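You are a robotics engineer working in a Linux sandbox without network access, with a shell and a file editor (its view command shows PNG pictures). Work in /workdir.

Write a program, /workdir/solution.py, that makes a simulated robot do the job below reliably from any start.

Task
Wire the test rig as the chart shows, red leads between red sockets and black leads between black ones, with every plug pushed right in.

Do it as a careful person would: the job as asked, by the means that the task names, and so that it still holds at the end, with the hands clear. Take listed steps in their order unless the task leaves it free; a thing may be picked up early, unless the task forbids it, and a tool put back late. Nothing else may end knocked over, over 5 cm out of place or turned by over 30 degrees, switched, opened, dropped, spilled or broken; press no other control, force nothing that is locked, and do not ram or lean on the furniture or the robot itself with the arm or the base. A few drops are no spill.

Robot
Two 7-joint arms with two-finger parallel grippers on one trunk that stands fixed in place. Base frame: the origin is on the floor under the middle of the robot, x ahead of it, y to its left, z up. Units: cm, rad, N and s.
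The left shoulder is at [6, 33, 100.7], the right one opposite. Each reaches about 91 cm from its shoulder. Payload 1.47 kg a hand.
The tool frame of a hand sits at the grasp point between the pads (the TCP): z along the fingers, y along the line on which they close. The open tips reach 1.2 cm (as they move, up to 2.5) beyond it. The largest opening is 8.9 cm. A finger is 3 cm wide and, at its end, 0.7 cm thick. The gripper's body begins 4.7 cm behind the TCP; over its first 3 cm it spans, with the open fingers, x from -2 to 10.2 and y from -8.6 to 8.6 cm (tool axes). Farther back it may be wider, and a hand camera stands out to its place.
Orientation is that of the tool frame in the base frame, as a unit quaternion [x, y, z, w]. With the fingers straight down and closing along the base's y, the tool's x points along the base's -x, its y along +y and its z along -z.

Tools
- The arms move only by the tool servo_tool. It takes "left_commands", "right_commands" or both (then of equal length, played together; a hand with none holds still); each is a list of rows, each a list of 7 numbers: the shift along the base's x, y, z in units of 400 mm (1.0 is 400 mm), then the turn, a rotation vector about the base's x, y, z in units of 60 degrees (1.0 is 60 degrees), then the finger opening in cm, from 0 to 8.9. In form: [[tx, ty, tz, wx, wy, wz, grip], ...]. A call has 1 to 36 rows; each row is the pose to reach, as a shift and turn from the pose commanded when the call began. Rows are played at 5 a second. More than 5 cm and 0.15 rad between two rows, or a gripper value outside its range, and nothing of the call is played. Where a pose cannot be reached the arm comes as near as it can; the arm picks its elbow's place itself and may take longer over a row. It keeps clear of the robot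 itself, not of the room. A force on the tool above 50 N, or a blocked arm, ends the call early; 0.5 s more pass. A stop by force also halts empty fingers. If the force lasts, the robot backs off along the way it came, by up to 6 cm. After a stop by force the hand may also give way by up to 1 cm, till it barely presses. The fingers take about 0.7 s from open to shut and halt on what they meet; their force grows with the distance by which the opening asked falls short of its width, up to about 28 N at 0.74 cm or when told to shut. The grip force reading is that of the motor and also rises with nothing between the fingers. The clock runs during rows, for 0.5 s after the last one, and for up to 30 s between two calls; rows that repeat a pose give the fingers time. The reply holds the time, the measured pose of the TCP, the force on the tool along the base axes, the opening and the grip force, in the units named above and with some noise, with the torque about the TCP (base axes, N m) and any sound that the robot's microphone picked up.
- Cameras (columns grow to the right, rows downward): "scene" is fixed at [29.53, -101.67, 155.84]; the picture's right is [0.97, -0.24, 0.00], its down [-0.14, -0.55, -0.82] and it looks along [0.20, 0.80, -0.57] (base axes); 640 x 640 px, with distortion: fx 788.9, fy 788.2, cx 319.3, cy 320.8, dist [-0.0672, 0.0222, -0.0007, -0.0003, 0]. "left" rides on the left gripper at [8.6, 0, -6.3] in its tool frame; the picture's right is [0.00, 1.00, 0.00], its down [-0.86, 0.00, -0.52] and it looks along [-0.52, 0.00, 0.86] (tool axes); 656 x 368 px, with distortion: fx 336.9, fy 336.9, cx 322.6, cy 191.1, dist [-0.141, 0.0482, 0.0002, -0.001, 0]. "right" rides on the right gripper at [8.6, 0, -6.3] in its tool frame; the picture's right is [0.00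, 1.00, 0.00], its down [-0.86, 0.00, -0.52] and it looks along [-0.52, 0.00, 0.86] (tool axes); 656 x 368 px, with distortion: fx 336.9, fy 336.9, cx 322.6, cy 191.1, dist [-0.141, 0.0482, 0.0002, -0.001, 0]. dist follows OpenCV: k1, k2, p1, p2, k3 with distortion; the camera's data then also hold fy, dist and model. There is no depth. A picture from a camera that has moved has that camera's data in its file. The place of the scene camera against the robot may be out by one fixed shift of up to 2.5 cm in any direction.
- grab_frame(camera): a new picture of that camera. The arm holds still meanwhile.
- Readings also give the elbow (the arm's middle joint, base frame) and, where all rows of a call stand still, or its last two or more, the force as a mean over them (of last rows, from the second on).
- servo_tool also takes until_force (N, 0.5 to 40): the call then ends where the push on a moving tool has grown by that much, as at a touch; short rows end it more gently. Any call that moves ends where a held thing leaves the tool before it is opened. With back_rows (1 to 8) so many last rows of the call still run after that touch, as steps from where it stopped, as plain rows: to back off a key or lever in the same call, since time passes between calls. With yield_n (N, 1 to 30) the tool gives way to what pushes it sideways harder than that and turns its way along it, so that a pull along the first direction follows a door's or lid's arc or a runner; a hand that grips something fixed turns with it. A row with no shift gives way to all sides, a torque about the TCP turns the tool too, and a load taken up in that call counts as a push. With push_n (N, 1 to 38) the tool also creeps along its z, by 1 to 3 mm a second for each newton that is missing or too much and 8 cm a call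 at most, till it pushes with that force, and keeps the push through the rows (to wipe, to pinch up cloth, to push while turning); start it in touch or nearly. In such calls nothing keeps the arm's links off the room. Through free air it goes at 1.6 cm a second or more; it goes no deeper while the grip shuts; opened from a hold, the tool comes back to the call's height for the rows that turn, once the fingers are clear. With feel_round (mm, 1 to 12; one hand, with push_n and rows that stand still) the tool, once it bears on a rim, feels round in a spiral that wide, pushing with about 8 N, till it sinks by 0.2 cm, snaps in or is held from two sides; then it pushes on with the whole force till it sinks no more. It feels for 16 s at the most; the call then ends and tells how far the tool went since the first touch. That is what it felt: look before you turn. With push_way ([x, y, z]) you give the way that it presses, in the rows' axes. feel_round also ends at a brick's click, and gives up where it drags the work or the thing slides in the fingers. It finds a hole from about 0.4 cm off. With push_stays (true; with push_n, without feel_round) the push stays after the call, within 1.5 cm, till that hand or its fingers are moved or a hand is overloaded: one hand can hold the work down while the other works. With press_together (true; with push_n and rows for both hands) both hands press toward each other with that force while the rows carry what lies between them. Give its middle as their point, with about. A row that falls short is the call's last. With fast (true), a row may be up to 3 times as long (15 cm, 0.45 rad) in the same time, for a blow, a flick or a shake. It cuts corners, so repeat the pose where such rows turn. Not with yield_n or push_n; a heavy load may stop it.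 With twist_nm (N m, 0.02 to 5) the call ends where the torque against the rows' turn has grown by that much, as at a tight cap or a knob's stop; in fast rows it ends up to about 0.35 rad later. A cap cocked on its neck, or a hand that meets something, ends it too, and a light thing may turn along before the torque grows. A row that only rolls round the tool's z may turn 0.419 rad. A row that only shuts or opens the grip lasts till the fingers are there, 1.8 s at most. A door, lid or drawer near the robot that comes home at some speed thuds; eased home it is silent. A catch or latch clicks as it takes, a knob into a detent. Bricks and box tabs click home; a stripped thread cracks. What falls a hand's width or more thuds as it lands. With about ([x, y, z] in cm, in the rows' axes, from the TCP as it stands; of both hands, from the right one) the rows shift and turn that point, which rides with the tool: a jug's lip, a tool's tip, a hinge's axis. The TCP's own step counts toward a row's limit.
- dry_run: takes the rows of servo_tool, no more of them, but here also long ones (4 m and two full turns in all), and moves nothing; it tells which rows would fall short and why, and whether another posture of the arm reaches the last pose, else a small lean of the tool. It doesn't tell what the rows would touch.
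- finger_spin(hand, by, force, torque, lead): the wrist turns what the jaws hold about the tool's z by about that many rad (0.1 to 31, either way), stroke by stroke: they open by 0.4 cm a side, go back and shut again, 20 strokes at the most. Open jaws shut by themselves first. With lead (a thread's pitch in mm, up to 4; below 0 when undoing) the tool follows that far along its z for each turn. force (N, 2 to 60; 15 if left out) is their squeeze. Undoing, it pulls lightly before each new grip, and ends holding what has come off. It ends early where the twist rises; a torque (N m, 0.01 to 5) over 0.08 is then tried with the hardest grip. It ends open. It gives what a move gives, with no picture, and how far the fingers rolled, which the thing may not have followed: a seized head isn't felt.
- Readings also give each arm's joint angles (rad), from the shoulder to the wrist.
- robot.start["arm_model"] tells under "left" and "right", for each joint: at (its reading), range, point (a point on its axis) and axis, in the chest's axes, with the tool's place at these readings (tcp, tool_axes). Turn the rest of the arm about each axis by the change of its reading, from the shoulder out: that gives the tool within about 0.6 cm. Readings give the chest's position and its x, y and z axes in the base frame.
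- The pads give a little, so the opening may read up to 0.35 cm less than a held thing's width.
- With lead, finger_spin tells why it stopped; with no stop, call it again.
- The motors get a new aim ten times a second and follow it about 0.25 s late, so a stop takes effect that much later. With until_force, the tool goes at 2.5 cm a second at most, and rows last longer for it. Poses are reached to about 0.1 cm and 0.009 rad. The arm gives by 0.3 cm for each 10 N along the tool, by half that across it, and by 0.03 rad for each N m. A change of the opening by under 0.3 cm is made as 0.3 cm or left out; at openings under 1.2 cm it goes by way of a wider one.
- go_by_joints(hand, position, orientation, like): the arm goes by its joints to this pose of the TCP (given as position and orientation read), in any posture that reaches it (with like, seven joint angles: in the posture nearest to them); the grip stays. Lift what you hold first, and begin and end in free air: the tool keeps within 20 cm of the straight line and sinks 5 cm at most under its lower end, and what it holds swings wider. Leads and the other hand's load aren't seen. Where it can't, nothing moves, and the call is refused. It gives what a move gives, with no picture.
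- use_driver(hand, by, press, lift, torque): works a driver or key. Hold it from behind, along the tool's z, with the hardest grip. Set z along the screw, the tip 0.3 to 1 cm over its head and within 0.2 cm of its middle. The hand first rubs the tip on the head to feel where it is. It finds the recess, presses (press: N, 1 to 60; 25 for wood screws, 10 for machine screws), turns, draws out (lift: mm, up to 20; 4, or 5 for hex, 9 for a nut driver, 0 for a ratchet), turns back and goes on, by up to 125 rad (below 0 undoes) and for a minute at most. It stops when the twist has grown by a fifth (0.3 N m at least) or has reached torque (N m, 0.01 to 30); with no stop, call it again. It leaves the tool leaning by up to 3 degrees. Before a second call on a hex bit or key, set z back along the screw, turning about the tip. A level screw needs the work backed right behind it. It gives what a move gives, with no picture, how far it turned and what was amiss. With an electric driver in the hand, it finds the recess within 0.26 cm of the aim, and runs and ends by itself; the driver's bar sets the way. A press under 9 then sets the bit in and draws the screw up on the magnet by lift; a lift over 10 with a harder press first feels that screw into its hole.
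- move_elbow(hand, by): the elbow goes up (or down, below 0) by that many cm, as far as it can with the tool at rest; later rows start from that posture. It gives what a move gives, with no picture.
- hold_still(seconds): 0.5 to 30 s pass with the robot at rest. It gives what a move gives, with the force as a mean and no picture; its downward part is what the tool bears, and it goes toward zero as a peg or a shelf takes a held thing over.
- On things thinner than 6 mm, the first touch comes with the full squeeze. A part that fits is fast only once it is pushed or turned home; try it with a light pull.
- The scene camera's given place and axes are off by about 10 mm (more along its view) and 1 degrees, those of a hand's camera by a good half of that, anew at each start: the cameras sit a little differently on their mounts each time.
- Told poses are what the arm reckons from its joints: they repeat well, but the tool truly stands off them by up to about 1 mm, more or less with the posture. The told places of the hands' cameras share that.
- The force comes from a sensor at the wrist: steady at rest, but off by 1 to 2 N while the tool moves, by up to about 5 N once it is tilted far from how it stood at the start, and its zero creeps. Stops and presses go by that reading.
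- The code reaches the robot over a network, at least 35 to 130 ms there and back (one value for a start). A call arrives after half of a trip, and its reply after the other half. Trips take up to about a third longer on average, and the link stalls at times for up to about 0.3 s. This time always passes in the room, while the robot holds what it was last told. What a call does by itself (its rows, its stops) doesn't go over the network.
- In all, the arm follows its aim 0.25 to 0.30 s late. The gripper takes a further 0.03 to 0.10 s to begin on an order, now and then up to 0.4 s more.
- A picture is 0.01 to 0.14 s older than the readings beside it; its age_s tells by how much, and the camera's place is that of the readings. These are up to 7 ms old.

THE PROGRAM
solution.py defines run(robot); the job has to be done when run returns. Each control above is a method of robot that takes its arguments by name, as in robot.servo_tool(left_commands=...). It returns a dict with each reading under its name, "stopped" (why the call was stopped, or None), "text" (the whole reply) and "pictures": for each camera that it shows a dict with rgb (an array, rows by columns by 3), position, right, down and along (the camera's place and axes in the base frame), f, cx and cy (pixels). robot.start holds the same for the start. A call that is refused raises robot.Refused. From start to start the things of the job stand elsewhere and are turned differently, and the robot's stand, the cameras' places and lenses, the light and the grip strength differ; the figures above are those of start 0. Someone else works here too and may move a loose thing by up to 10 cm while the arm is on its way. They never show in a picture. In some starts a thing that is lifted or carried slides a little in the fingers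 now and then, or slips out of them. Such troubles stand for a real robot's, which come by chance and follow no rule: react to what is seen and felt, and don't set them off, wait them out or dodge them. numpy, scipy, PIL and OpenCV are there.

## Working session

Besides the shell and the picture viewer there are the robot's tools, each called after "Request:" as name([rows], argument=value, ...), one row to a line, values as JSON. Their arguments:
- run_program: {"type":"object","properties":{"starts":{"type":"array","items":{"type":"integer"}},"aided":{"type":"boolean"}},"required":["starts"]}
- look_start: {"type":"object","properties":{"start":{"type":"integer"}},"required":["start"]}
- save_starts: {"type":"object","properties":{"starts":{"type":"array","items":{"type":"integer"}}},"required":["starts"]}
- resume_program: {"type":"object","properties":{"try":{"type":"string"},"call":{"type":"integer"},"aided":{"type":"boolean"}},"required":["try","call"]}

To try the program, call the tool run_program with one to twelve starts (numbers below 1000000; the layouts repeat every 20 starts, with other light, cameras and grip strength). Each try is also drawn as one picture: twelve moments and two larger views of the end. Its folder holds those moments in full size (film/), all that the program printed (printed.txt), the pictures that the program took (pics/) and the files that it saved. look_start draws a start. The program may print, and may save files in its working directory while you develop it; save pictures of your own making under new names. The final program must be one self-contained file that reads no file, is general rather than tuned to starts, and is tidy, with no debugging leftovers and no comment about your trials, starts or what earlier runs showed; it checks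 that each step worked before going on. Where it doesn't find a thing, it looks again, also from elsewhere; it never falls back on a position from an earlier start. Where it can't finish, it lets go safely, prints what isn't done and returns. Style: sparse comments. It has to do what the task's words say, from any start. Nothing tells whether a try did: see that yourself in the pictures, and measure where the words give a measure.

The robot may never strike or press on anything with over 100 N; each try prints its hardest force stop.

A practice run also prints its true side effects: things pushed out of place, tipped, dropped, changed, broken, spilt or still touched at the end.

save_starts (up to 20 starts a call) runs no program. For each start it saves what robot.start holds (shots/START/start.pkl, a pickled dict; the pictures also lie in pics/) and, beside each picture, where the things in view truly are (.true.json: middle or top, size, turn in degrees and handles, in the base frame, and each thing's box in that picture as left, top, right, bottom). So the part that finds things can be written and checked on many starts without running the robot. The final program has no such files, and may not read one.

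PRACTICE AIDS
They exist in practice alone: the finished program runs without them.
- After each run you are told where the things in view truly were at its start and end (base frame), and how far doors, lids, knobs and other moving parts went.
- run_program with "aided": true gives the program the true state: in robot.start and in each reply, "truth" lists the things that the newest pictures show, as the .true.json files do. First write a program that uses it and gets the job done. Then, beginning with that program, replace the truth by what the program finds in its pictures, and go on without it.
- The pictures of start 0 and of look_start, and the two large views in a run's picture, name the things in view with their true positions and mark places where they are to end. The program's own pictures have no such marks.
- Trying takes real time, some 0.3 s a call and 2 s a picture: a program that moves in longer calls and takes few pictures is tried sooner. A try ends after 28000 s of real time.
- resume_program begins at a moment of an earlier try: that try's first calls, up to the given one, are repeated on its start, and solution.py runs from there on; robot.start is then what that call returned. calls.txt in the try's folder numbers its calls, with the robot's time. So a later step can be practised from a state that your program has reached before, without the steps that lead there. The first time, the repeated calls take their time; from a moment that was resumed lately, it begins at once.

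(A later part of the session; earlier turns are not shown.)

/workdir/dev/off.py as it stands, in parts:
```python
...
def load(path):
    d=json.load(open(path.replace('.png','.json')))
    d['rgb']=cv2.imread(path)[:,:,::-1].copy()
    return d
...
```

View /workdir/runs/008_start2/film.png

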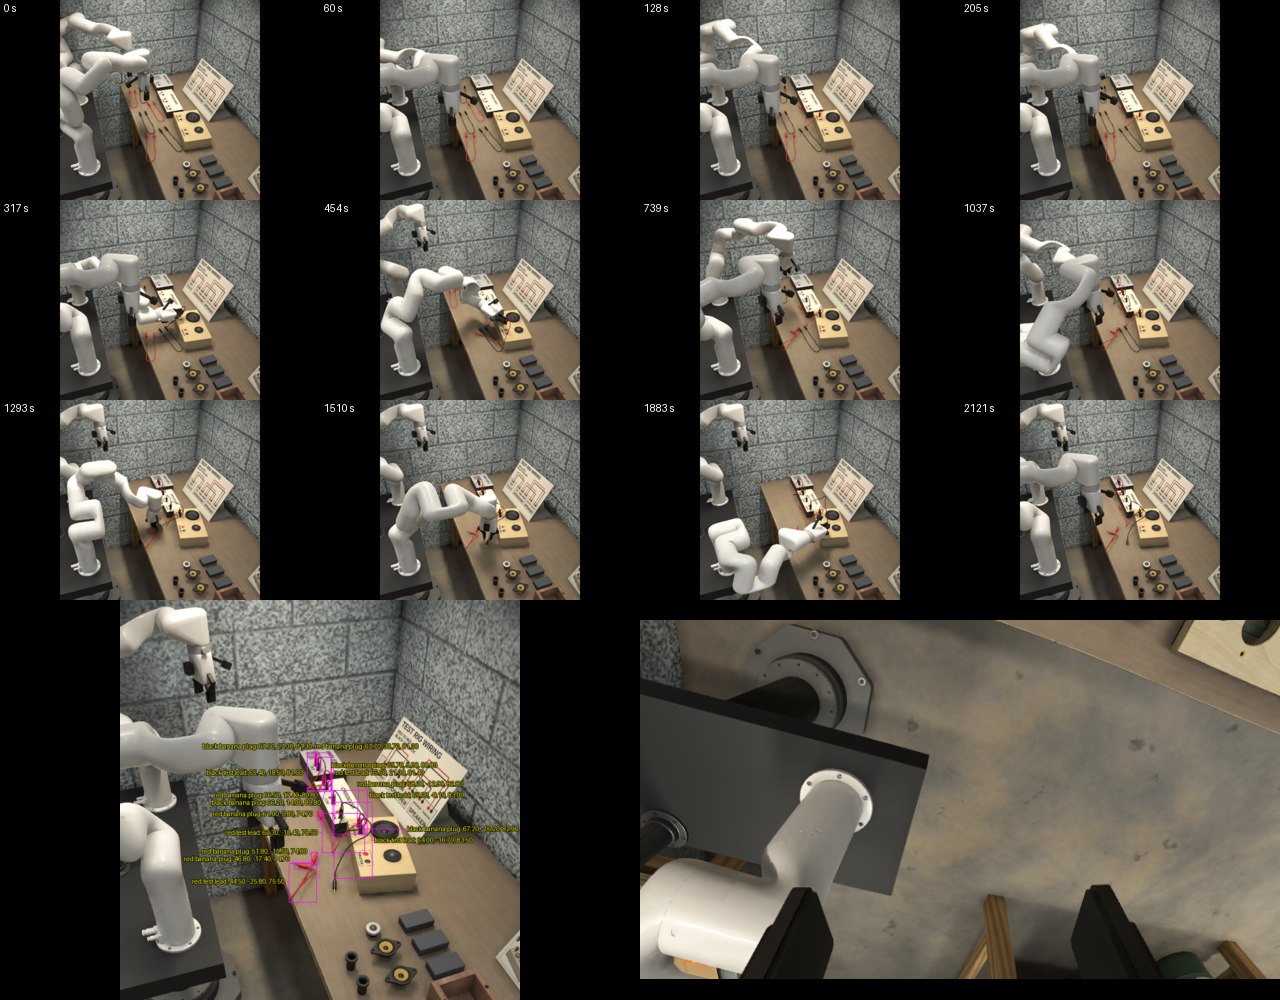

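```bash
cd /workdir && grep -v '^  #' runs/008_start2/log.txt | grep -v '^      ' | cut -c1-170 | tail -n +121 | uniq | awk '!/^SEEN/' | head -90
```

```text
NEAR r[51.12 32.99 74.77][-0.51  0.86 -0.03]0.95 -> r[51.09 32.98 74.69][-0.52  0.86 -0.01]0.99
TOUCH False [-0.05  0.32  0.  ]
HELD [0.07 0.04 0.12] [-1.    0.    0.08] 0.01 [0.99 0.74 0.8 ] [0.08 0.07 0.  ] 0.69
FIRST [ 0.05 -0.02 -0.38]
PUSHED 1.65 True
ARCH red OUT [] NOT FOLLOWED
PLAN IN b[53.11 36.21 74.62][ 0.15  0.99 -0.01]0.91 left cost 2.62 grasp 0.66 style [0.   0.18 3.   0.45] yaw -0.66 swing 0
NEAR b[53.11 36.21 74.62][ 0.15  0.99 -0.01]0.91 -> b[53.07 36.17 74.71][0.16 0.99 0.02]0.60
TOUCH True [-0.29  0.2   1.  ]
HELD [-0.02 -0.02 -0.05] [-0.98  0.    0.19] 0.01 [1.05 0.83 0.8 ] [ 0.12 -0.05  0.  ] 1.08
FIRST [-0.04  0.04 -0.26]
PUSHED 1.88 True
OUT-IN, black: the other end of a black lead was not found
RAKE b[60.84 32.09 74.66][-0.14  0.99 -0.  ]0.93 3.4895750370298653 left cost 1.68 grasp 0.60 style [0. 0. 0. 0.] yaw 0.00 swing 0
OUT-IN, black: a plug had to be moved first
ARCH red OUT [] NOT FOLLOWED
OUT-IN, black: the other end of a black lead was not found
ARCH red OUT [] NOT FOLLOWED
PLAN OUT b[58.76 31.89 74.61][-0.22  0.97  0.01]0.91 left cost 5.82 grasp 2.32 style [-0.1   0.18  1.9   0.33] yaw 0.58 swing 0
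NEAR b[58.76 31.89 74.61][-0.22  0.97  0.01]0.91 -> b[58.69 31.71 74.98][-0.21  0.98 -0.04]0.62
TOUCH True [-0.26  0.16  1.  ]
HELD [0.15 0.06 0.19] [-0.98  0.    0.18] 0.0 [0.96 0.8  0.6 ] [0.08 0.   0.  ] 1.04
FIRST [ 0.05  0.07 -0.53]
PUSHED 1.79 True
ARCH red OUT [] NOT FOLLOWED
ARCH black OUT [] NOT FOLLOWED
PLAN HIGH b[ 57.29 -15.86  74.78][-0.11  0.99  0.1 ]0.79 right cost 4.66 grasp 3.36 style [-0.1   0.02  1.9   0.22] yaw -0.66 swing 0
NEAR b[ 57.29 -15.86  74.78][-0.11  0.99  0.1 ]0.79 -> b[ 57.47 -16.25  75.01][-0.09  1.   -0.01]0.77
TOUCH False [-0.01  0.26  0.  ]
HELD [ 0.08 -0.08  0.11] [-1.    0.    0.02] 0.0 [1.01 0.86 0.83] [0.15 0.   0.  ] 1.31
FIRST [ 0.01  0.05 -0.02]
PUSHED 1.72 False
PUSHED 1.76 False
ARCH black LOW [] NOT FOLLOWED
PLAN TWEETER b[ 55.25 -14.82  74.92][-0.82  0.52 -0.25]0.86 right cost 1.85 grasp 0.18 style [0.   0.18 3.   0.57] yaw -0.43 swing 0
NEAR b[ 55.25 -14.82  74.92][-0.82  0.52 -0.25]0.86 -> b[ 55.32 -14.82  75.32][-0.82  0.5  -0.29]0.64
TOUCH False [0.07 0.76 0.  ]
HELD [ 0.12 -0.06  0.09] [-0.98  0.    0.2 ] 0.03 [1.15 0.8  0.81] [-0.6   0.58  0.  ] 0.41
FIRST [ 0.01  0.06 -0.06]
PUSHED 0.10 False
HIGH-TWEETER, black: a plug did not go home
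PLAN TWEETER b[ 50.45 -11.59  74.75][-0.69  0.72 -0.06]0.93 right cost 1.70 grasp 0.00 style [0.   0.18 3.   0.57] yaw -0.43 swing 0
NEAR b[ 50.45 -11.59  74.75][-0.69  0.72 -0.06]0.93 -> b[ 50.43 -11.58  75.03][-0.68  0.71 -0.18]0.76
TOUCH False [-0.    0.59  0.  ]
HELD [0.09 0.04 0.24] [-0.99  0.    0.14] 0.05 [1.08 0.61 0.87] [-0.55  0.43  0.  ] 0.5
FIRST [-0.01  0.05 -0.11]
PUSHED 0.77 False
PUSHED 2.36 False
HIGH-TWEETER, black: a plug did not go home
PLAN TWEETER b[ 67.51 -34.16  82.36][-0.72 -0.69  0.06]0.84 right cost 3.77 grasp 1.52 style [0.   0.02 3.   0.22] yaw 0.47 swing 0
NEAR b[ 67.51 -34.16  82.36][-0.72 -0.69  0.06]0.84 -> b[ 67.48 -34.12  82.44][-0.71 -0.71  0.  ]0.97
TOUCH True [-0.4   0.25  1.  ]
HELD [ 0.08 -0.08  0.06] [-1.    0.    0.04] 0.02 [1.19 0.94 0.91] [-0.17  0.48  0.  ] 0.6
FIRST [-0.03  0.09 -0.14]
PUSHED 0.18 False
HIGH-TWEETER, black: a plug did not go home
PLAN TWEETER b[ 53.64 -29.53  74.74][-0.57 -0.81 -0.12]0.87 right cost 1.50 grasp 0.00 style [0.   0.18 3.   0.8 ] yaw 0.47 swing 0
NEAR b[ 53.64 -29.53  74.74][-0.57 -0.81 -0.12]0.87 -> b[ 53.62 -29.52  74.91][-0.58 -0.81 -0.1 ]0.83
TOUCH True [-0.28  0.19  1.  ]
HELD [ 0.04 -0.04 -0.09] [-0.97  0.    0.25] 0.07 [1.13 0.85 0.74] [-0.5   0.38  0.  ] 0.6
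FIRST [-0.03 -0.06 -0.26]
PUSHED 0.26 False
HIGH-TWEETER, black: a plug did not go home
PLAN TWEETER b[ 53.68 -29.18  74.7 ][-0.52 -0.85 -0.05]0.93 right cost 1.49 grasp 0.00 style [0.   0.18 3.   0.57] yaw 0.47 swing 0
NEAR b[ 53.68 -29.18  74.7 ][-0.52 -0.85 -0.05]0.93 -> b[ 53.71 -29.15  74.84][-0.52 -0.85 -0.04]0.84
TOUCH True [-0.18  0.08  1.  ]
HELD [ 0.12 -0.04  0.06] [-0.97  0.    0.23] 0.05 [1.11 0.91 0.77] [-0.55 -0.5   0.  ] 0.57
HELD [ 0.   -0.04  0.  ] [-0.97  0.    0.23] 0.0 [1.15 0.91 0.8 ] [-0.33 -0.55  0.  ] 0.08
FIRST [ 0.03 -0.03 -0.23]
PUSHED 0.26 False
HIGH-TWEETER, black: a plug did not go home
PLAN TWEETER b[ 53.82 -29.19  74.75][-0.43 -0.9  -0.09]0.88 right cost 1.45 grasp 0.00 style [0.   0.18 3.   0.8 ] yaw 0.47 swing 0
NEAR b[ 53.82 -29.19  74.75][-0.43 -0.9  -0.09]0.88 -> b[ 53.76 -29.24  74.78][-0.43 -0.9  -0.1 ]0.85
TOUCH True [ 0.05 -0.15  1.  ]
HELD [ 0.16 -0.04 -0.04] [-0.95  0.    0.31] 0.14 [1.1  0.85 0.81] [-0.53 -0.5   0.  ] 0.56
HELD [-0.02 -0.04 -0.01] [-0.95  0.    0.3 ] 0.01 [1.09 0.79 0.87] [-0.38 -0.6   0.  ] 0.05
FIRST [-0.02  0.02 -0.27]
PUSHED 0.29 False
HIGH-TWEETER, black: a plug did not go home
PLAN TWEETER b[ 53.78 -29.16  74.72][-0.45 -0.89 -0.08]0.88 right cost 1.48 grasp 0.00 style [0.   0.18 3.   0.57] yaw 0.47 swing 0
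NEAR b[ 53.78 -29.16  74.72][-0.45 -0.89 -0.08]0.88 -> b[ 53.76 -29.19  74.85][-0.45 -0.89 -0.09]0.83
TOUCH True [0.43 0.08 1.  ]
HELD [ 0.16 -0.04 -0.15] [-0.93  0.    0.36] 0.19 [0.95 0.83 0.81] [ 0.58 -0.55  0.  ] 0.14
HELD [0.01 0.   0.01] [-0.93  0.    0.36] 0.0 [1.01 0.74 0.85] [0.05 0.45 0.  ] 0.03
FIRST [-0.03 -0.01 -0.23]
PUSHED 0.36 False
HIGH-TWEETER, black: a plug did not go home
PLAN TWEETER b[ 53.66 -29.15  74.74][-0.41 -0.9  -0.09]0.90 right cost 1.45 grasp 0.00 style [0.   0.18 3.   0.8 ] yaw 0.47 swing 0
NEAR b[ 53.66 -29.15  74.74][-0.41 -0.9  -0.09]0.90 -> b[ 53.64 -29.08  74.93][-0.42 -0.9  -0.08]0.84
TOUCH True [ 0.04 -0.15  1.  ]
```

```bash
cd /workdir && grep -v '^  #' runs/008_start5/log.txt | grep -v '^      ' | cut -c1-150 | awk '{ if ($1=="SEEN") printf "S%s ", $2; else print }' | head -130
```

```text
SURVEY (0.020013583049433195, None) 73.98226300726346 [-0.33 -0.3  -0.83  0.   -0.    0.01] [-0.2   0.38  0.29  0.01  0.    0.  ]
S1 PLAN WOOFER r[37.7   6.57 74.8 ][ 0.55  0.83 -0.01]0.88 left cost 2.03 grasp 0.00 style [0.   0.18 3.   0.8 ] yaw 0.34 swing 1.5
NEAR r[37.7   6.57 74.8 ][ 0.55  0.83 -0.01]0.88 -> r[37.65  6.6  74.6 ][0.55 0.83 0.02]0.90
TOUCH True [ 0.16 -0.15  1.  ]
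HELD [0.04 0.06 0.05] [-0.98  0.    0.17] 0.0 [0.98 0.84 0.81] [ 0.1 -0.1  0. ] 1.07
FIRST [ 0.05 -0.06 -0.44]
PUSHED 1.75 True
S2 PLAN LOW r[43.58  4.73 74.83][-0.21  0.98 -0.04]0.92 left cost 3.28 grasp 1.72 style [-0.26  0.09  2.4   0.33] yaw 0.94 swing 0
NEAR r[43.58  4.73 74.83][-0.21  0.98 -0.04]0.92 -> r[43.54  4.69 74.68][-0.2   0.98  0.02]0.94
TOUCH True [ 0.09 -0.16  1.  ]
HELD [0.1  0.   0.11] [-1.   0.   0.1] 0.01 [0.98 0.8  0.82] [0.12 0.03 0.  ] 1.08
FIRST [ 0.04 -0.   -0.36]
PUSHED 1.83 True
ARCH red LOW [] NOT FOLLOWED
S3 PLAN TWEETER r[ 29.03 -19.37  74.92][-0.22  0.97  0.04]0.96 left cost 1.45 grasp 0.44 style [0.   0.18 1.9  0.57] yaw -0.26 swing 0
NEAR r[ 29.03 -19.37  74.92][-0.22  0.97  0.04]0.96 -> r[ 28.93 -19.45  74.82][-0.24  0.97 -0.  ]0.90
TOUCH True [-0.12  0.08  1.  ]
HELD [0.12 0.14 0.16] [-0.98  0.    0.18] 0.0 [1.02 0.82 0.74] [ 0.08 -0.18  0.  ] 1.18
FIRST [ 0.05 -0.01 -0.32]
PUSHED 2.20 True
S4 PLAN HIGH r[ 33.6  -18.71  74.69][-0.44  0.9   0.  ]0.90 left cost 2.43 grasp 0.66 style [0.   0.18 3.   0.45] yaw 0.64 swing 0
NEAR r[ 33.6  -18.71  74.69][-0.44  0.9   0.  ]0.90 -> r[ 33.47 -18.74  74.69][-0.43  0.9   0.01]0.93
TOUCH True [-0.28  0.2   1.  ]
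HELD [0.07 0.04 0.16] [-0.99  0.    0.15] 0.03 [0.67 0.79 0.75] [ 0.12 -0.05  0.  ] 0.96
FIRST [ 0.09  0.02 -0.51]
PUSHED 1.67 True
ARCH red LOW [] NOT FOLLOWED
ARCH red HIGH [] NOT FOLLOWED
S5 PLAN IN r[31.51 30.94 74.91][-0.45  0.89 -0.03]0.90 right cost 2.03 grasp 0.20 style [-0.1   0.18  3.    0.57] yaw 0.04 swing 0
OUT-IN, red: the arm found no way to a plug
ARCH red LOW [] NOT FOLLOWED
S6 PLAN IN r[31.48 30.99 74.86][-0.45  0.89 -0.02]0.89 right cost 2.91 grasp 1.11 style [-0.1   0.18  1.9   0.57] yaw 0.04 swing 0
OUT-IN, red: the arm found no way to a plug
S7 PLAN TWEETER b[ 38.6  -12.55  75.29][-0.8   0.44 -0.41]0.83 left cost 0.99 grasp 0.00 style [0.   0.18 3.   0.8 ] yaw -0.26 swing 0
NEAR b[ 38.6  -12.55  75.29][-0.8   0.44 -0.41]0.83 -> b[ 38.53 -12.63  75.32][-0.79  0.45 -0.41]0.90
TOUCH False [-0.01  0.57  0.  ]
HELD [0.09 0.08 0.08] [-0.98  0.    0.2 ] 0.02 [1.04 0.78 0.59] [ 0.08 -0.18  0.  ] 1.24
FIRST [ 0.09 -0.02 -0.16]
PUSHED 1.49 False
PUSHED 1.81 False
HIGH-TWEETER, black: a plug did not go home
PLAN LOW b[32.21 17.42 74.71][0.2  0.98 0.03]0.91 right cost 2.47 grasp 0.66 style [0.   0.18 3.   0.45] yaw 0.04 swing 0
LOW-WOOFER, black: the arm found no way to a plug
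S8 PLAN LOW b[32.37 17.51 74.85][ 0.11  0.98 -0.15]0.82 right cost 1.98 grasp 0.65 style [0.1  0.18 3.   0.8 ] yaw -0.26 swing 0
LOW-WOOFER, black: the arm found no way to a plug
S9 PLAN WOOFER b[28.21 18.32 74.74][ 0.13  0.99 -0.08]0.78 right cost 2.42 grasp 0.00 style [0.   0.18 3.   0.57] yaw -0.26 swing 0
LOW-WOOFER, black: the arm found no way to a plug
ARCH red LOW [] NOT FOLLOWED
S10 PLAN IN r[31.49 30.96 74.9 ][-0.46  0.89 -0.02]0.86 right cost 3.22 grasp 1.28 style [0.   0.28 3.   0.8 ] yaw 0.34 swing 0
NEAR r[31.49 30.96 74.9 ][-0.46  0.89 -0.02]0.86 -> r[31.51 30.97 74.8 ][-0.46  0.89  0.01]0.89
TOUCH True [ 0.13 -0.15  1.  ]
OUT-IN, red: carrying a plug: the arm fell short
ARCH red LOW [] NOT FOLLOWED
S11 PLAN IN r[31.98 27.23 74.8 ][-0.57  0.82 -0.02]0.91 right cost 2.69 grasp 1.19 style [0.   0.18 3.   0.57] yaw 0.34 swing 0
NEAR r[31.98 27.23 74.8 ][-0.57  0.82 -0.02]0.91 -> r[31.98 27.26 74.76][-0.57  0.82 -0.01]0.93
TOUCH True [-0.12  0.08  1.  ]
OUT-IN, red: carrying a plug: the arm fell short
ARCH red LOW [] NOT FOLLOWED
S12 PLAN IN r[32.   27.29 74.86][-0.6   0.8  -0.03]0.91 right cost 2.86 grasp 1.19 style [0.   0.18 3.   0.57] yaw 0.34 swing 0
NEAR r[32.   27.29 74.86][-0.6   0.8  -0.03]0.91 -> r[32.03 27.26 74.84][-0.61  0.79 -0.01]0.93
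TOUCH True [-0.12  0.08  1.  ]
OUT-IN, red: carrying a plug: the arm fell short
S13 PLAN IN r[32.08 27.43 74.79][-0.63  0.78 -0.03]0.91 right cost 2.98 grasp 1.19 style [0.   0.18 3.   0.57] yaw 0.04 swing 0
NEAR r[32.08 27.43 74.79][-0.63  0.78 -0.03]0.91 -> r[32.14 27.37 74.86][-0.64  0.77 -0.01]0.94
TOUCH True [-0.16  0.08  1.  ]
OUT-IN, red: carrying a plug: the arm fell short
ARCH red LOW [] NOT FOLLOWED
S14 PLAN TWEETER b[ 38.12 -12.62  74.74][0. 1. 0.]0.83 left cost 3.61 grasp 2.56 style [0.   0.28 2.4  0.57] yaw -0.26 swing 0
NEAR b[ 38.12 -12.62  74.74][0. 1. 0.]0.83 -> b[ 39.06 -13.68  74.71][-0.43  0.9  -0.03]0.12
HIGH-TWEETER, black: a plug is no longer where it was seen
ARCH red LOW [] NOT FOLLOWED
ARCH red HIGH [] NOT FOLLOWED
S15 PLAN WOOFER b[28.09 18.26 74.69][ 0.19  0.98 -0.  ]0.90 right cost 4.11 grasp 1.53 style [0.   0.18 2.4  0.45] yaw -0.26 swing 0
NEAR b[28.09 18.26 74.69][ 0.19  0.98 -0.  ]0.90 -> b[28.06 18.31 74.75][ 0.19  0.98 -0.01]0.80
TOUCH True [-0.26  0.2   1.  ]
HELD [0.12 0.08 0.13] [-0.98  0.    0.19] 0.01 [0.99 0.75 0.64] [-0.15  0.18  0.  ] 1.07
FIRST [ 0.07 -0.01 -0.42]
PUSHED 2.00 True
ARCH red LOW [] NOT FOLLOWED
ARCH red HIGH [] NOT FOLLOWED
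S16 PLAN LOW b[37.1  11.42 74.84][-0.36  0.92 -0.14]0.65 right cost 1.81 grasp 1.20 style [0.   0.18 3.   0.57] yaw -0.26 swing 0
NEAR b[37.1  11.42 74.84][-0.36  0.92 -0.14]0.65 -> b[37.15 11.35 74.99][-0.39  0.91 -0.14]0.77
TOUCH False [0.01 0.49 0.  ]
LOW-WOOFER, black: the fingers closed to 0.3 cm, which is not a plug's width
S17 PLAN LOW b[36.91 11.37 74.83][-0.37  0.93 -0.07]0.72 right cost 2.48 grasp 1.83 style [0.   0.18 3.   0.8 ] yaw -0.26 swing 0
NEAR b[36.91 11.37 74.83][-0.37  0.93 -0.07]0.72 -> b[36.9  11.28 74.99][-0.38  0.91 -0.15]0.81
TOUCH True [-0.33  0.23  1.  ]
HELD [0.06 0.04 0.38] [-1.    0.    0.07] 0.12 [0.77 0.65 0.61] [ 0.1  -0.12  0.  ] 0.95
HELD [-0.03 -0.02 -0.03] [-1.    0.    0.07] 0.0 [0.83 0.67 0.72] [ 0.08 -0.1   0.  ] 1.12
FIRST [ 0.09 -0.01 -0.39]
PUSHED 1.82 True
ARCH red LOW [] NOT FOLLOWED
ARCH black LOW [] NOT FOLLOWED
S18 PLAN TWEETER b[ 21.   -23.61  84.73][-0.02  1.    0.01]0.72 left cost 1.42 grasp 0.00 style [0.   0.18 3.   0.8 ] yaw -0.26 swing 0
NEAR b[ 21.   -23.61  84.73][-0.02  1.    0.01]0.72 -> b[ 22.21 -24.22  85.18][-0.01  0.99 -0.12]0.25
HIGH-TWEETER, black: a plug is no longer where it was seen
S19 PLAN HIGH b[40.09 -7.62 74.69][-0.3   0.95  0.  ]0.84 right cost 4.22 grasp 2.31 style [-0.18  0.02  1.9   0.22] yaw -0.26 swing 0
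NEAR b[40.09 -7.62 74.69][-0.3   0.95  0.  ]0.84 -> b[40.04 -7.7  74.82][-0.29  0.96 -0.04]0.91
TOUCH True [-0.25  0.14  1.  ]
HELD [0.18 0.06 0.05] [-1.    0.    0.09] 0.07 [1.13 0.84 0.74] [ 0.08 -0.12  0.  ] 1.19
HELD [-0.01  0.    0.01] [-1.    0.    0.08] 0.01 [1.1  0.78 0.69] [ 0.08 -0.12  0.  ] 0.99
FIRST [ 0.06 -0.05 -0.38]
PUSHED 1.77 True
ARCH red LOW [] NOT FOLLOWED
ARCH red HIGH [] NOT FOLLOWED
S20 SHIFT b[ 20.1  -20.08  82.24][-0.22 -0.49 -0.85]0.62 right cost 4.49 grasp 3.46 style [0.52 0.09 3.   0.8 ] yaw 0.00 swing 0
HIGH-TWEETER, black: shift is not written yet
ARCH black LOW [] NOT FOLLOWED
S21 PLAN TWEETER b[ 20.1  -20.08  82.24][-0.22 -0.49 -0.85]0.62 right cost 2.48 grasp 0.21 style [-1.05  0.18  3.    0.8 ] yaw 0.94 swing 0
NEAR b[ 20.1  -20.08  82.24][-0.22 -0.49 -0.85]0.62 -> b[ 21.08 -19.97  81.63][-0.69  0.46 -0.55]0.21
HIGH-TWEETER, black: a plug is no longer where it was seen
S22 PLAN TWEETER b[ 20.95 -19.73  84.53][-0.05  1.   -0.05]0.70 left cost 1.23 grasp 0.00 style [0.   0.18 3.   0.8 ] yaw -0.26 swing 0
NEAR b[ 20.95 -19.73  84.53][-0.05  1.   -0.05]0.70 -> b[ 22.53 -19.81  84.57][-0.32  0.73  0.6 ]0.19
HIGH-TWEETER, black: a plug is no longer where it was seen
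S23 PLAN TWEETER b[ 21.02 -19.58  84.72][-0.01  1.   -0.03]0.70 right cost 6.06 grasp 0.33 style [0.6  0.18 3.   0.57] yaw 0.64 swing 1.5
NEAR b[ 21.02 -19.58  84.72][-0.01  1.   -0.03]0.70 -> b[ 22.38 -19.4   84.13][-0.16  0.95 -0.26]0.28
HIGH-TWEETER, black: a plug is no longer where it was seen
S24 PLAN TWEETER b[ 21.02 -19.58  84.72][-0.01  1.   -0.03]0.70 left cost 2.75 grasp 0.56 style [-0.3   0.18  3.    0.57] yaw -0.26 swing 0
NEAR b[ 21.02 -19.58  84.72][-0.01  1.   -0.03]0.70 -> None
HIGH-TWEETER, black: a plug is no longer where it was seen
S25 PLAN TWEETER b[ 21.02 -19.58  84.72][-0.01  1.   -0.03]0.70 right cost 6.99 grasp 0.66 style [1.2  0.18 3.   0.8 ] yaw 0.64 swing 1.5
NEAR b[ 21.02 -19.58  84.72][-0.01  1.   -0.03]0.70 -> b[ 20.03 -19.65  86.1 ][ 0.16  0.98 -0.13]0.23
HIGH-TWEETER, black: a plug is no longer where it was seen
S26 SHIFT b[ 21.04 -19.32  84.88][-0.06  0.99 -0.1 ]0.71 right cost 1.66 grasp 0.70 style [-0.9   0.18  3.    0.8 ] yaw 0.00 swing 0
HIGH-TWEETER, black: shift is not written yet
S27 PLAN IN r[37.03 16.01 74.91][-0.78  0.62 -0.05]0.76 right cost 2.12 grasp 1.20 style [0.   0.18 3.   0.8 ] yaw 0.34 swing 0
NEAR r[37.03 16.01 74.91][-0.78  0.62 -0.05]0.76 -> r[37.1  15.97 74.88][-0.8   0.6  -0.02]0.82
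TOUCH True [ 0.03 -0.15  1.  ]
HELD [0.08 0.04 0.08] [-0.98  0.    0.19] 0.01 [0.77 0.67 0.5 ] [-0.6   0.23  0.  ] 0.36
FIRST [-0.92 -0.29  2.29]
```

```bash
cd /workdir && python3 -c "
import pickle,numpy as np
np.set_printoptions(precision=2,suppress=True)
for r in ('008_start2','008_start5'):
    s=pickle.load(open(f'runs/{r}/state.pkl','rb')); print({k[0]+k[1][0]:v for k,v in s['sockets'].items()}, s['wall'])
"; awk '/PLAN TWEETER r\[ 43.21/,/SEEN 16/' runs/008_start2/log.txt | cut -c1-260 | head -60
```

```text
{'OUTr': array([67.7 , 30.67, 80.32]), 'OUTb': array([67.62, 27.28, 80.31]), 'INr': array([66.33, 17.24, 79.78]), 'INb': array([66.11, 13.85, 79.78]), 'LOWr': array([65.76,  8.25, 79.79]), 'LOWb': array([65.54,  4.86, 79.79]), 'HIGHr': array([65.18, -0.73, 79.8 ]), 'HIGHb': array([64.97, -4.12, 79.81]), 'WOOFERr': array([ 66.99, -15.73,  81.83]), 'WOOFERb': array([ 66.55, -19.1 ,  81.83]), 'TWEETERr': array([ 65.22, -29.06,  81.99]), 'TWEETERb': array([ 64.79, -32.42,  81.99])} 48.42426498648187
{'OUTr': array([50.53, 34.8 , 80.32]), 'OUTb': array([50.92, 31.43, 80.32]), 'INr': array([49.74, 22.41, 79.83]), 'INb': array([49.86, 19.02, 79.83]), 'LOWr': array([50.06, 13.42, 79.84]), 'LOWb': array([50.18, 10.03, 79.84]), 'HIGHr': array([50.38,  4.45, 79.88]), 'HIGHb': array([50.5 ,  1.05, 79.88]), 'WOOFERr': array([49.04, -9.97, 81.83]), 'WOOFERb': array([ 49.19, -13.36,  81.83]), 'TWEETERr': array([ 49.65, -23.45,  81.73]), 'TWEETERb': array([ 49.79, -26.85,  81.73])} 47.0
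PLAN TWEETER r[ 43.21 -18.79  74.74][ 0.26  0.97 -0.01]0.89 right cost 1.72 grasp 0.00 style [0.   0.18 3.   0.57] yaw -1.03 swing 0
  #177 go_by left n0  t422.1 real565 p[45.58, 25.25, 113.33] F[-0.6, 0.1, 0.7] w8.88 q[ 0.08 -0.32  0.29  1.94 -0.32  1.46  0.71] dq 0.00  
  #178 go_by left n0  t423.9 real567 p[28.0, 31.99, 115.68] F[0.1, -0.3, 0.1] w8.88 q[-0.74 -0.9   0.35  2.11  0.29  1.88 -0.13] dq 0.03  
  #179 servo right n1  t425.2 real568 p[30.01, -46.9, 115.65] F[0.3, 0.2, -0.1] w2.96 q[ 0.04 -0.67 -0.33  2.03 -0.2   1.75  0.04]   
  #180 go_by right n0  t427.1 real569 p[42.68, -32.54, 102.7] F[0.3, 0.2, 0.0] w2.96 q[ 0.2  -0.42 -0.2   2.28  0.01  1.23  1.  ] dq 0.03  
  #181 go_by right n0  t428.9 real570 p[42.92, -19.54, 87.9] F[0.3, 0.2, -0.2] w2.96 q[ 0.39 -0.18 -0.1   2.54  0.2   0.7   1.98] dq 0.02  
  #182 look right 213_right.png
  #183 servo right n3 {'until_force': 5} t432.7 real572 p[43.0, -19.71, 80.43] F[0.6, 0.2, -0.1] w2.96 q[ 0.41  0.01 -0.1   2.6   0.33  0.46  1.86]   
  #184 look right 215_right.png
NEAR r[ 43.21 -18.79  74.74][ 0.26  0.97 -0.01]0.89 -> r[ 43.28 -18.82  74.79][ 0.25  0.97 -0.02]0.92
  #185 servo right n8 {'until_force': 3} t436.5 real575 p[43.09, -19.68, 76.75] F[0.5, 0.3, 0.3] w2.96 q[ 0.4   0.14 -0.07  2.59  0.48  0.35  1.71]  stopped in row 8 (right hand): the force on the tool changed by as much as was asked; the commanded pose now l 
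TOUCH True [-0.14  0.08  1.  ]
  #186 servo right n1  t437.2 real575 p[43.04, -19.67, 76.82] F[0.2, 0.3, -0.1] w2.96 q[ 0.41  0.13 -0.07  2.59  0.48  0.35  1.72]   
  #187 servo right n1  t438.2 real576 p[43.03, -19.67, 76.83] F[0.3, 0.2, 0.4] w1.27 q[ 0.41  0.13 -0.07  2.59  0.47  0.35  1.72]   
  #188 servo right n25 {'until_force': 10} t454.2 real600 p[64.23, -27.31, 88.84] F[0.3, 0.1, 0.1] w1.27 q[ 0.56  0.62 -0.07  1.87 -1.46  1.38  2.48]   
  #189 look right 221_right.png
HELD [ 0.09 -0.04  0.14] [-0.99  0.    0.17] 0.01 [0.94 0.7  0.62] [ 0.08 -0.02  0.  ] 1.18
  #190 servo right n19 {'until_force': 4} t458.4 real608 p[64.17, -27.21, 85.19] F[0.5, 0.1, 1.0] w1.27 q[ 0.57  0.71 -0.07  1.84 -1.48  1.38  2.54]  stopped in row 15 (right hand): the force on the tool changed by as much as was asked; the commanded pose now 
FIRST [ 0.08 -0.06 -0.68]
  #191 servo right n8 {'push_n': 25, 'feel_round': 4} t461.9 real615 p[64.23, -27.34, 83.63] F[1.7, -0.1, 1.0] w1.27 q[ 0.6   0.81 -0.09  1.78 -1.48  1.45  2.58]  stopped in row 8 (right hand): it sank and bears again, or is held from two sides; the commanded 
PUSHED 2.24 True
  #192 servo right n1  t462.8 real618 p[64.22, -27.33, 83.62] F[0.0, -0.1, 0.2] w1.85 q[ 0.6   0.81 -0.09  1.78 -1.48  1.45  2.58]   
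  #193 servo right n7 {'until_force': 6} t464.4 real620 p[63.39, -26.6, 83.78] F[-0.9, -1.6, 0.5] w1.79 q[ 0.62  0.8  -0.09  1.79 -1.46  1.47  2.58]  stopped in row 2 (right hand): the force on the tool changed by as much as was asked; the commanded pose now l
  #194 servo right n1  t465.8 real624 p[63.33, -27.05, 83.7] F[-1.8, -6.1, -1.0] w8.76 q[ 0.61  0.81 -0.09  1.79 -1.46  1.48  2.58]   
  #195 servo right n8  t468.2 real626 p[47.17, -30.21, 101.68] F[-0.2, 0.1, 0.0] w8.88 q[ 0.45 -0.41 -0.11  2.42 -0.74  1.02  2.09]   
  #196 look right 228_right.png
  #197 servo right n11  t471.2 real628 p[55.82, -34.75, 102.16] F[0.3, 0.5, -0.1] w8.88 q[ 0.89 -0.29 -0.89  2.19 -0.22  0.79  0.13]   
  #198 look right 230_right.png
  #199 servo right n5  t473.0 real631 p[55.79, -18.21, 102.25] F[0.1, -0.2, 0.0] w8.88 q[ 0.98 -0.1  -0.61  2.08 -0.33  0.86  0.54]   
  #200 look right 232_right.png
  #201 servo right n5  t474.8 real632 p[44.01, -16.53, 100.55] F[0.5, 0.3, -0.1] w8.88 q[ 0.87 -0.47 -0.17  2.56 -1.01  0.91  1.71]   
  #202 look right 234_right.png
ARCH black LOW [] NOT FOLLOWED
SEEN 15 views 4 bench 74.07
      0 WOOFER r[ 66.99 -15.73  83.23][-0. -0. -1.]0.87 mate 4 0.8 cord 34
      1 TWEETER r[ 65.22 -29.06  83.39][-0. -0. -1.]0.89 mate 6 0.1 cord 37
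      2  r[44.82 33.36 74.71][ 0.18  0.98 -0.02]0.96 mate 5 3.2 cord 51
      3  r[ 50.91 -20.33  74.68][-0.66  0.75 -0.  ]0.94 mate None 0.0 cord 48
      4  r[60.98  5.33 74.7 ][-0.09  1.    0.01]0.91 mate 0 0.8 cord 55
      5  r[49.02 32.62 74.71][0.19 0.98 0.03]0.85 mate 2 3.2 cord 51
      6  r[ 64.99 -26.15  82.93][-0.02  0.02 -1.  ]0.59 mate 1 0.1 cord 41
      0  b[ 53.39 -17.32  74.63][-0.11  0.99  0.02]0.92 mate 3 7.1 cord 51
      1  b[54.   36.63 74.6 ][0.21 0.98 0.02]0.90 mate 2 3.2 cord 51
      2  b[58.04 35.75 74.56][0.21 0.98 0.  ]0.88 mate 1 3.2 cord 51
      3  b[ 57.38 -16.    74.62][-0.1   0.99  0.02]0.81 mate 0 7.1 cord 51
HIGH-TWEETER, red: the other end of a red lead was not found
  #203 servo right n1  t486.7 real648 p[44.55, -16.53, 100.45] F[-0.1, 0.3, 0.0] w8.88 q[ 0.85 -0.46 -0.15  2.57 -1.08  0.9   1.78]   
  #204 look right 237_right.png
  #205 servo right n5  t488.5 real650 p[55.81, -18.0, 102.18] F[0.0, 0.1, 0.0] w8.88 q[ 0.98 -0.09 -0.6   2.07 -0.33  0.87  0.54]   
  #206 look right 239_right.png
  #207 servo right n5  t490.2 real652 p[55.77, -34.83, 102.2] F[-0.1, 0.3, 0.1] w8.88 q[ 0.91 -0.31 -0.91  2.2  -0.24  0.78  0.13]   
  #208 look right 241_right.png
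  #209 servo right n7  t492.4 real654 p[45.0, -37.68, 100.62] F[0.1, 0.4, -0.4] w8.88 q[ 0.76 -1.1  -1.06  2.65 -0.53  0.7  -0.72]   
  #210 look right 243_right.png
SEEN 16 views 4 bench 74.07
```

```bash
cd /workdir && ls runs/008_start2/film runs/008_start2 | head -40 | tr '\n' ' '; python3 - <<'E'
import cv2
ims=[cv2.imread(f'/workdir/runs/008_start2/seen{n:02d}.jpg') for n in (2,13)]
print([i.shape for i in ims])
E
```

```text
runs/008_start2: calls.txt film film.png log.txt pics printed.txt seen01.jpg seen01.pkl seen02.jpg seen02.pkl seen03.jpg seen03.pkl seen04.jpg seen04.pkl seen05.jpg seen05.pkl seen06.jpg seen06.pkl seen07.jpg seen07.pkl seen08.jpg seen08.pkl seen09.jpg seen09.pkl seen10.jpg seen10.pkl seen11.jpg seen11.pkl seen12.jpg seen12.pkl seen13.jpg seen13.pkl seen14.jpg seen14.pkl seen15.jpg seen15.pkl seen16.jpg seen16.pkl seen17.jpg [(736, 1312, 3), (736, 1312, 3)]
```

View /workdir/runs/008_start2/seen14.jpg

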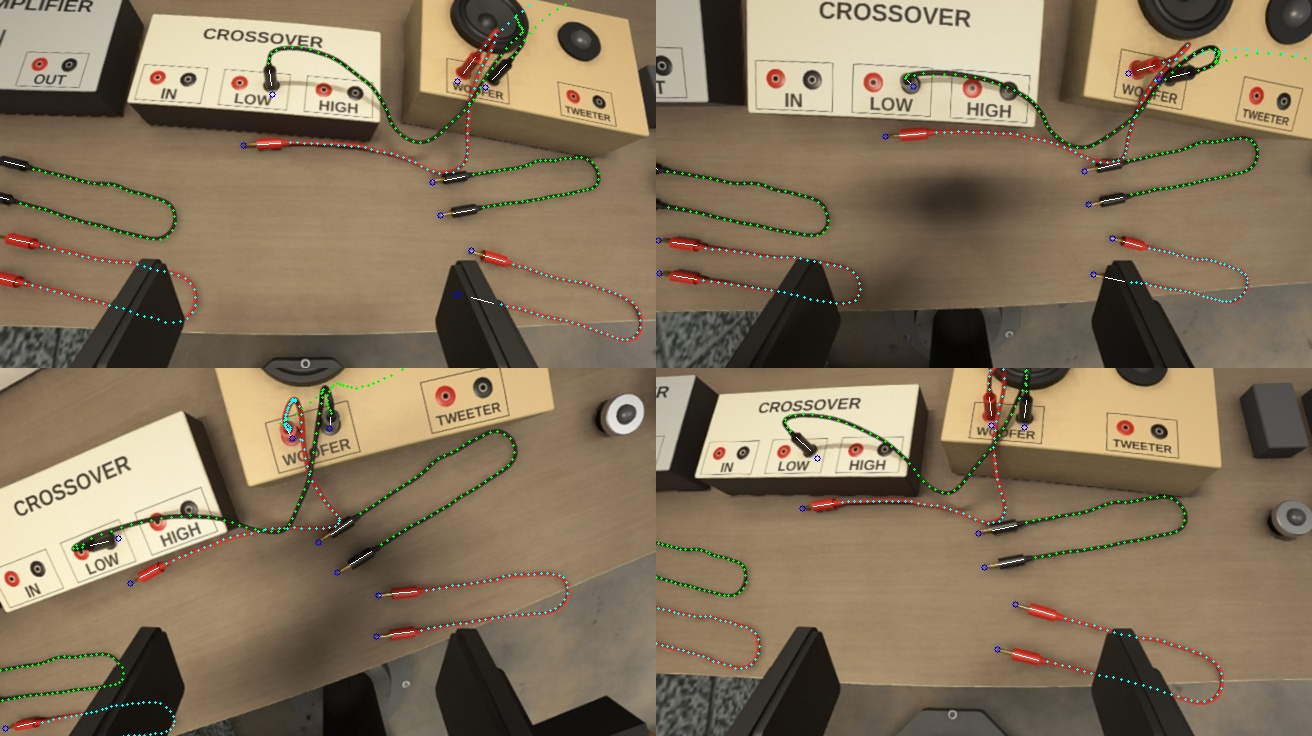

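```bash
cd /workdir && grep -B3 -A3 'PUSHED 1.72 False\|PUSHED 1.49 False' runs/008_start*/log.txt | cut -d- -f2- | cut -c1-330; echo; grep -h -o "\[.*heard.*\]" runs/008_start*/log.txt | sed 's/.*heard/heard/' | sort | uniq -c; echo; awk '/PLAN IN r\[31.98/,/fell short/' runs/008_start5/log.txt | cut -c1-220; grep -A8 'SEEN 26 ' runs/008_start2/log.txt | cut -c1-100; head -c 1500 runs/008_start5/calls.txt
```

```text
  #496 servo right n19 {'until_force': 4} t1183.3 real1371 p[63.16, -2.64, 83.33] F[-0.2, -0.3, 0.1] w1.23 q[ 1.07  1.02 -0.28  1.49 -1.4   1.38  2.47]  stopped in row 11 (right hand): the force on the tool changed by as much as was asked; the commanded pose now  
FIRST [ 0.01  0.05 -0.02]
  #497 servo right n8 {'push_n': 25, 'feel_round': 4} t1188.3 real1379 p[63.03, -2.56, 81.63] F[0.3, 0.0, 1.6] w1.2 q[ 1.1   1.19 -0.32  1.36 -1.4   1.5   2.52]  stopped in row 8 (right hand): it sank and bears again, or is held from two sides; the commanded pose is now t 
runs/008_start2/log.txt:PUSHED 1.72 False
  #498 servo right n8 {'push_n': 33} t1189.7 real1382 p[63.17, -2.44, 81.59] F[-0.1, -0.7, 2.6] w1.2 q[ 1.11  1.21 -0.32  1.34 -1.4   1.51  2.52]  stopped in row 5 (right hand): the arm was blocked (hand on something outside); the commanded pose is now the  ['the right wrist leant on something, up to 52 N']
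PUSHED 1.76 False
  #499 servo right n7 {'until_force': 3} t1190.3 real1383 p[63.16, -2.44, 81.59] F[0.0, -0.3, 1.4] w1.2 q[ 1.1   1.21 -0.32  1.34 -1.4   1.51  2.52]  stopped in row 1 (right hand): the force on the tool changed by as much as was asked; the commanded pose now l ['the right wrist leant on something, up to 5 N']
-
  #167 servo left n19 {'until_force': 4} t494.1 real661 p[48.03, -26.46, 85.42] F[-0.2, 1.9, -1.5] w1.25 q[ 1.14  0.82  0.04  1.6  -1.97  1.02  2.46]  stopped in row 12 (left hand): the force on the tool changed by as much as was asked; the commanded pose now l 
FIRST [ 0.09 -0.02 -0.16]
  #168 servo left n8 {'push_n': 25, 'feel_round': 4} t498.2 real671 p[47.89, -26.5, 84.09] F[-0.6, 2.3, 0.1] w1.19 q[ 1.17  0.89  0.03  1.57 -1.99  1.11  2.49]  stopped in row 8 (left hand): it sank and bears again, or is held from two sides; the commanded pose is now th 
runs/008_start5/log.txt:PUSHED 1.49 False
  #169 servo left n8 {'push_n': 33} t500.5 real676 p[48.05, -26.6, 83.77] F[-13.9, 18.3, 32.6] w1.19 q[ 1.19  0.93  0.02  1.54 -2.    1.16  2.52]   
PUSHED 1.81 False
  #170 servo left n7 {'until_force': 3} t502.6 real680 p[48.06, -26.59, 83.78] F[-6.9, 9.6, 18.8] w1.19 q[ 1.19  0.92  0.02  1.55 -2.    1.15  2.52]   

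      1 heard: pop']
     15 heard: snap']

PLAN IN r[31.98 27.23 74.8 ][-0.57  0.82 -0.02]0.91 right cost 2.69 grasp 1.19 style [0.   0.18 3.   0.57] yaw 0.34 swing 0
  #237 go_by left n0  t730.0 real929 p[28.01, 31.94, 115.7] F[-0.3, 0.0, 0.1] w8.87 q[-0.18 -0.8   0.11  2.13  0.08  1.81  0.22] dq 0.01  
  #238 servo right n1  t731.0 real930 p[30.0, -46.98, 115.69] F[-0.3, 0.0, 0.1] w2.96 q[-0.54 -0.61  0.    2.04  0.    1.72 -0.23]   
  #239 go_by right n0  t734.6 real933 p[53.88, -39.0, 135.37] F[-1.9, -1.0, -1.0] w2.96 q[-0.26 -0.31  0.26  1.59 -0.44  1.17  0.3 ] dq 0.01  
  #240 go_by right n0  t736.1 real934 p[57.63, -8.71, 157.51] F[-3.5, 0.1, -0.4] w2.96 q[-0.11 -0.02  0.65  1.14 -0.87  0.63  0.83] dq 0.11  
  #241 go_by right n0  t737.9 real935 p[60.09, 15.26, 116.59] F[-2.4, 0.5, -0.2] w2.96 q[ 0.22  0.49  0.81  1.27 -0.83  0.9   1.67] dq 0.06  
  #242 go_by right n0  t740.5 real936 p[32.48, 26.66, 88.03] F[-0.5, -0.2, 0.1] w2.96 q[ 0.4   1.    1.15  1.37 -0.81  1.2   2.5 ] dq 0.06  
  #243 look right 287_right.png
  #244 servo right n3 {'until_force': 5} t745.0 real939 p[32.3, 26.57, 80.45] F[-0.2, -0.2, 0.2] w2.96 q[ 0.41  1.09  1.07  1.43 -0.89  1.07  2.53]   
  #245 look right 289_right.png
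NEAR r[31.98 27.23 74.8 ][-0.57  0.82 -0.02]0.91 -> r[31.98 27.26 74.76][-0.57  0.82 -0.01]0.93
  #246 servo right n8 {'until_force': 3} t749.1 real942 p[32.57, 26.51, 76.8] F[-0.5, -0.1, 1.1] w2.96 q[ 0.42  1.14  1.02  1.43 -0.91  1.    2.52]  stopped in row 8 (right hand): the force on the tool changed by as much
TOUCH True [-0.12  0.08  1.  ]
  #247 servo right n1  t749.9 real942 p[32.55, 26.53, 76.88] F[-0.4, -0.3, 0.1] w2.96 q[ 0.42  1.14  1.03  1.43 -0.9   1.01  2.51]   
  #248 servo right n1  t751.0 real944 p[32.51, 26.52, 76.89] F[-0.2, -0.1, 0.0] w1.25 q[ 0.41  1.14  1.03  1.44 -0.91  1.    2.52]   
  #249 servo right n26 {'until_force': 10} t757.3 real951 p[34.08, 26.01, 88.8] F[-0.5, 0.1, -0.2] w1.25 q[ 0.44  0.93  1.08  1.38 -0.86  1.22  2.42]   
  #250 servo right n1 {'until_force': 12} t758.1 real952 p[34.08, 26.01, 88.92] F[-0.6, 0.2, -0.2] w1.25 q[ 0.44  0.93  1.08  1.38 -0.86  1.22  2.41]   
  #251 servo right n7 {'until_force': 10} t765.7 real961 p[32.78, 26.62, 77.9] F[-0.2, 0.1, 0.0] w1.25 q[ 0.42  1.15  1.05  1.39 -0.88  1.07  2.32]   
  #252 servo right n5 {'until_force': 3} t767.5 real963 p[32.81, 26.62, 76.89] F[-0.3, 0.7, 0.6] w1.25 q[ 0.43  1.16  1.04  1.39 -0.89  1.05  2.32]  stopped in row 5 (right hand): the force on the tool changed by as much
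  #253 servo right n1  t768.6 real964 p[32.81, 26.62, 76.89] F[-0.5, 0.5, -0.1] w2.61 q[ 0.43  1.16  1.04  1.39 -0.89  1.05  2.32]   
  #254 servo right n7 {'until_force': 8} t776.5 real968 p[33.31, 26.12, 94.85] F[-0.3, 0.2, -0.1] w2.61 q[ 0.42  0.95  1.19  1.23 -0.72  1.37  2.26]   
OUT-IN, red: carrying a plug: the arm fell short
SEEN 26 views 4 bench 74.07
      0 WOOFER r[ 66.99 -15.73  83.23][-0. -0. -1.]0.87 mate 7 1.6 cord 34
      1 TWEETER r[ 65.22 -29.06  83.39][-0. -0. -1.]0.89 mate 6 0.7 cord 2
      2 IN r[66.33 17.24 81.18][-0. -0. -1.]0.96 mate 3 0.6 cord 39
      3  r[51.12 33.   74.73][-0.52  0.86 -0.  ]0.93 mate 2 0.6 cord 47
      4  r[ 51.71 -15.99  74.86][0.56 0.83 0.07]0.93 mate 5 0.7 cord 51
      5  r[ 48.03 -17.41  74.91][-0.5   0.85 -0.15]0.91 mate 4 0.7 cord 51
      6  r[60.96  5.31 74.76][-0.09  0.99 -0.07]0.85 mate 1 0.7 cord 55
      7  r[ 68.   -12.88  83.18][-0.07  0.05 -1.  ]0.60 mate 0 1.6 cord 34
1 2.6 s servo_tool
2 3.5 s servo_tool
3 7.7 s go_by_joints
4 9.2 s go_by_joints
5 10.8 s go_by_joints
6 12.3 s go_by_joints
7 12.4 s grab_frame
8 14.5 s go_by_joints
9 16.1 s go_by_joints
10 18.0 s go_by_joints
11 18.1 s grab_frame
12 19.8 s servo_tool
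13 19.9 s grab_frame
14 23.1 s servo_tool
15 23.2 s grab_frame
16 26.0 s servo_tool
17 29.5 s go_by_joints
18 31.2 s go_by_joints
19 31.3 s grab_frame
20 33.0 s servo_tool
21 33.2 s grab_frame
22 34.8 s servo_tool
23 34.9 s grab_frame
24 37.2 s go_by_joints
25 38.9 s go_by_joints
26 40.6 s go_by_joints
27 42.2 s go_by_joints
28 42.3 s grab_frame
29 73.5 s servo_tool
30 77.7 s go_by_joints
31 77.8 s grab_frame
32 81.4 s servo_tool
33 81.5 s grab_frame
34 84.8 s servo_tool
35 85.7 s servo_tool
36 87.1 s servo_tool
37 100.6 s servo_tool
38 103.2 s servo_tool
39 103.3 s grab_frame
40 107.2 s servo_tool
41 110.3 s servo_tool
42 111.3 s servo_tool
43 118.8 s servo_tool
44 120.2 s servo_tool
45 122.2 s servo_tool
46 122.3 s grab_frame
47 124.0 s servo_tool
48 124.1 s grab_frame
49 125.8 s servo_tool
50 125.9 s grab_frame
51 127.7 s servo_tool
52 127.8 s grab_frame
53 140.0 s servo_tool
54 143.8 s go_by_joints
55 143.9 s grab_frame
56 147.5 s servo_tool
57 147.7 s grab_frame
58 151.2 s servo_tool
59 152.1 s servo_tool
60 153.2 s servo_tool
61 164.3 s servo_tool
62 164.4 s grab_frame
63 168.1 s servo_tool
64 171.6 s servo_tool
65 172.6 s servo_tool
66 180.1 s servo_tool
67 181.3 s servo_tool
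68 183.2 s go_by_joints
69 184.6 s go_by_join
```

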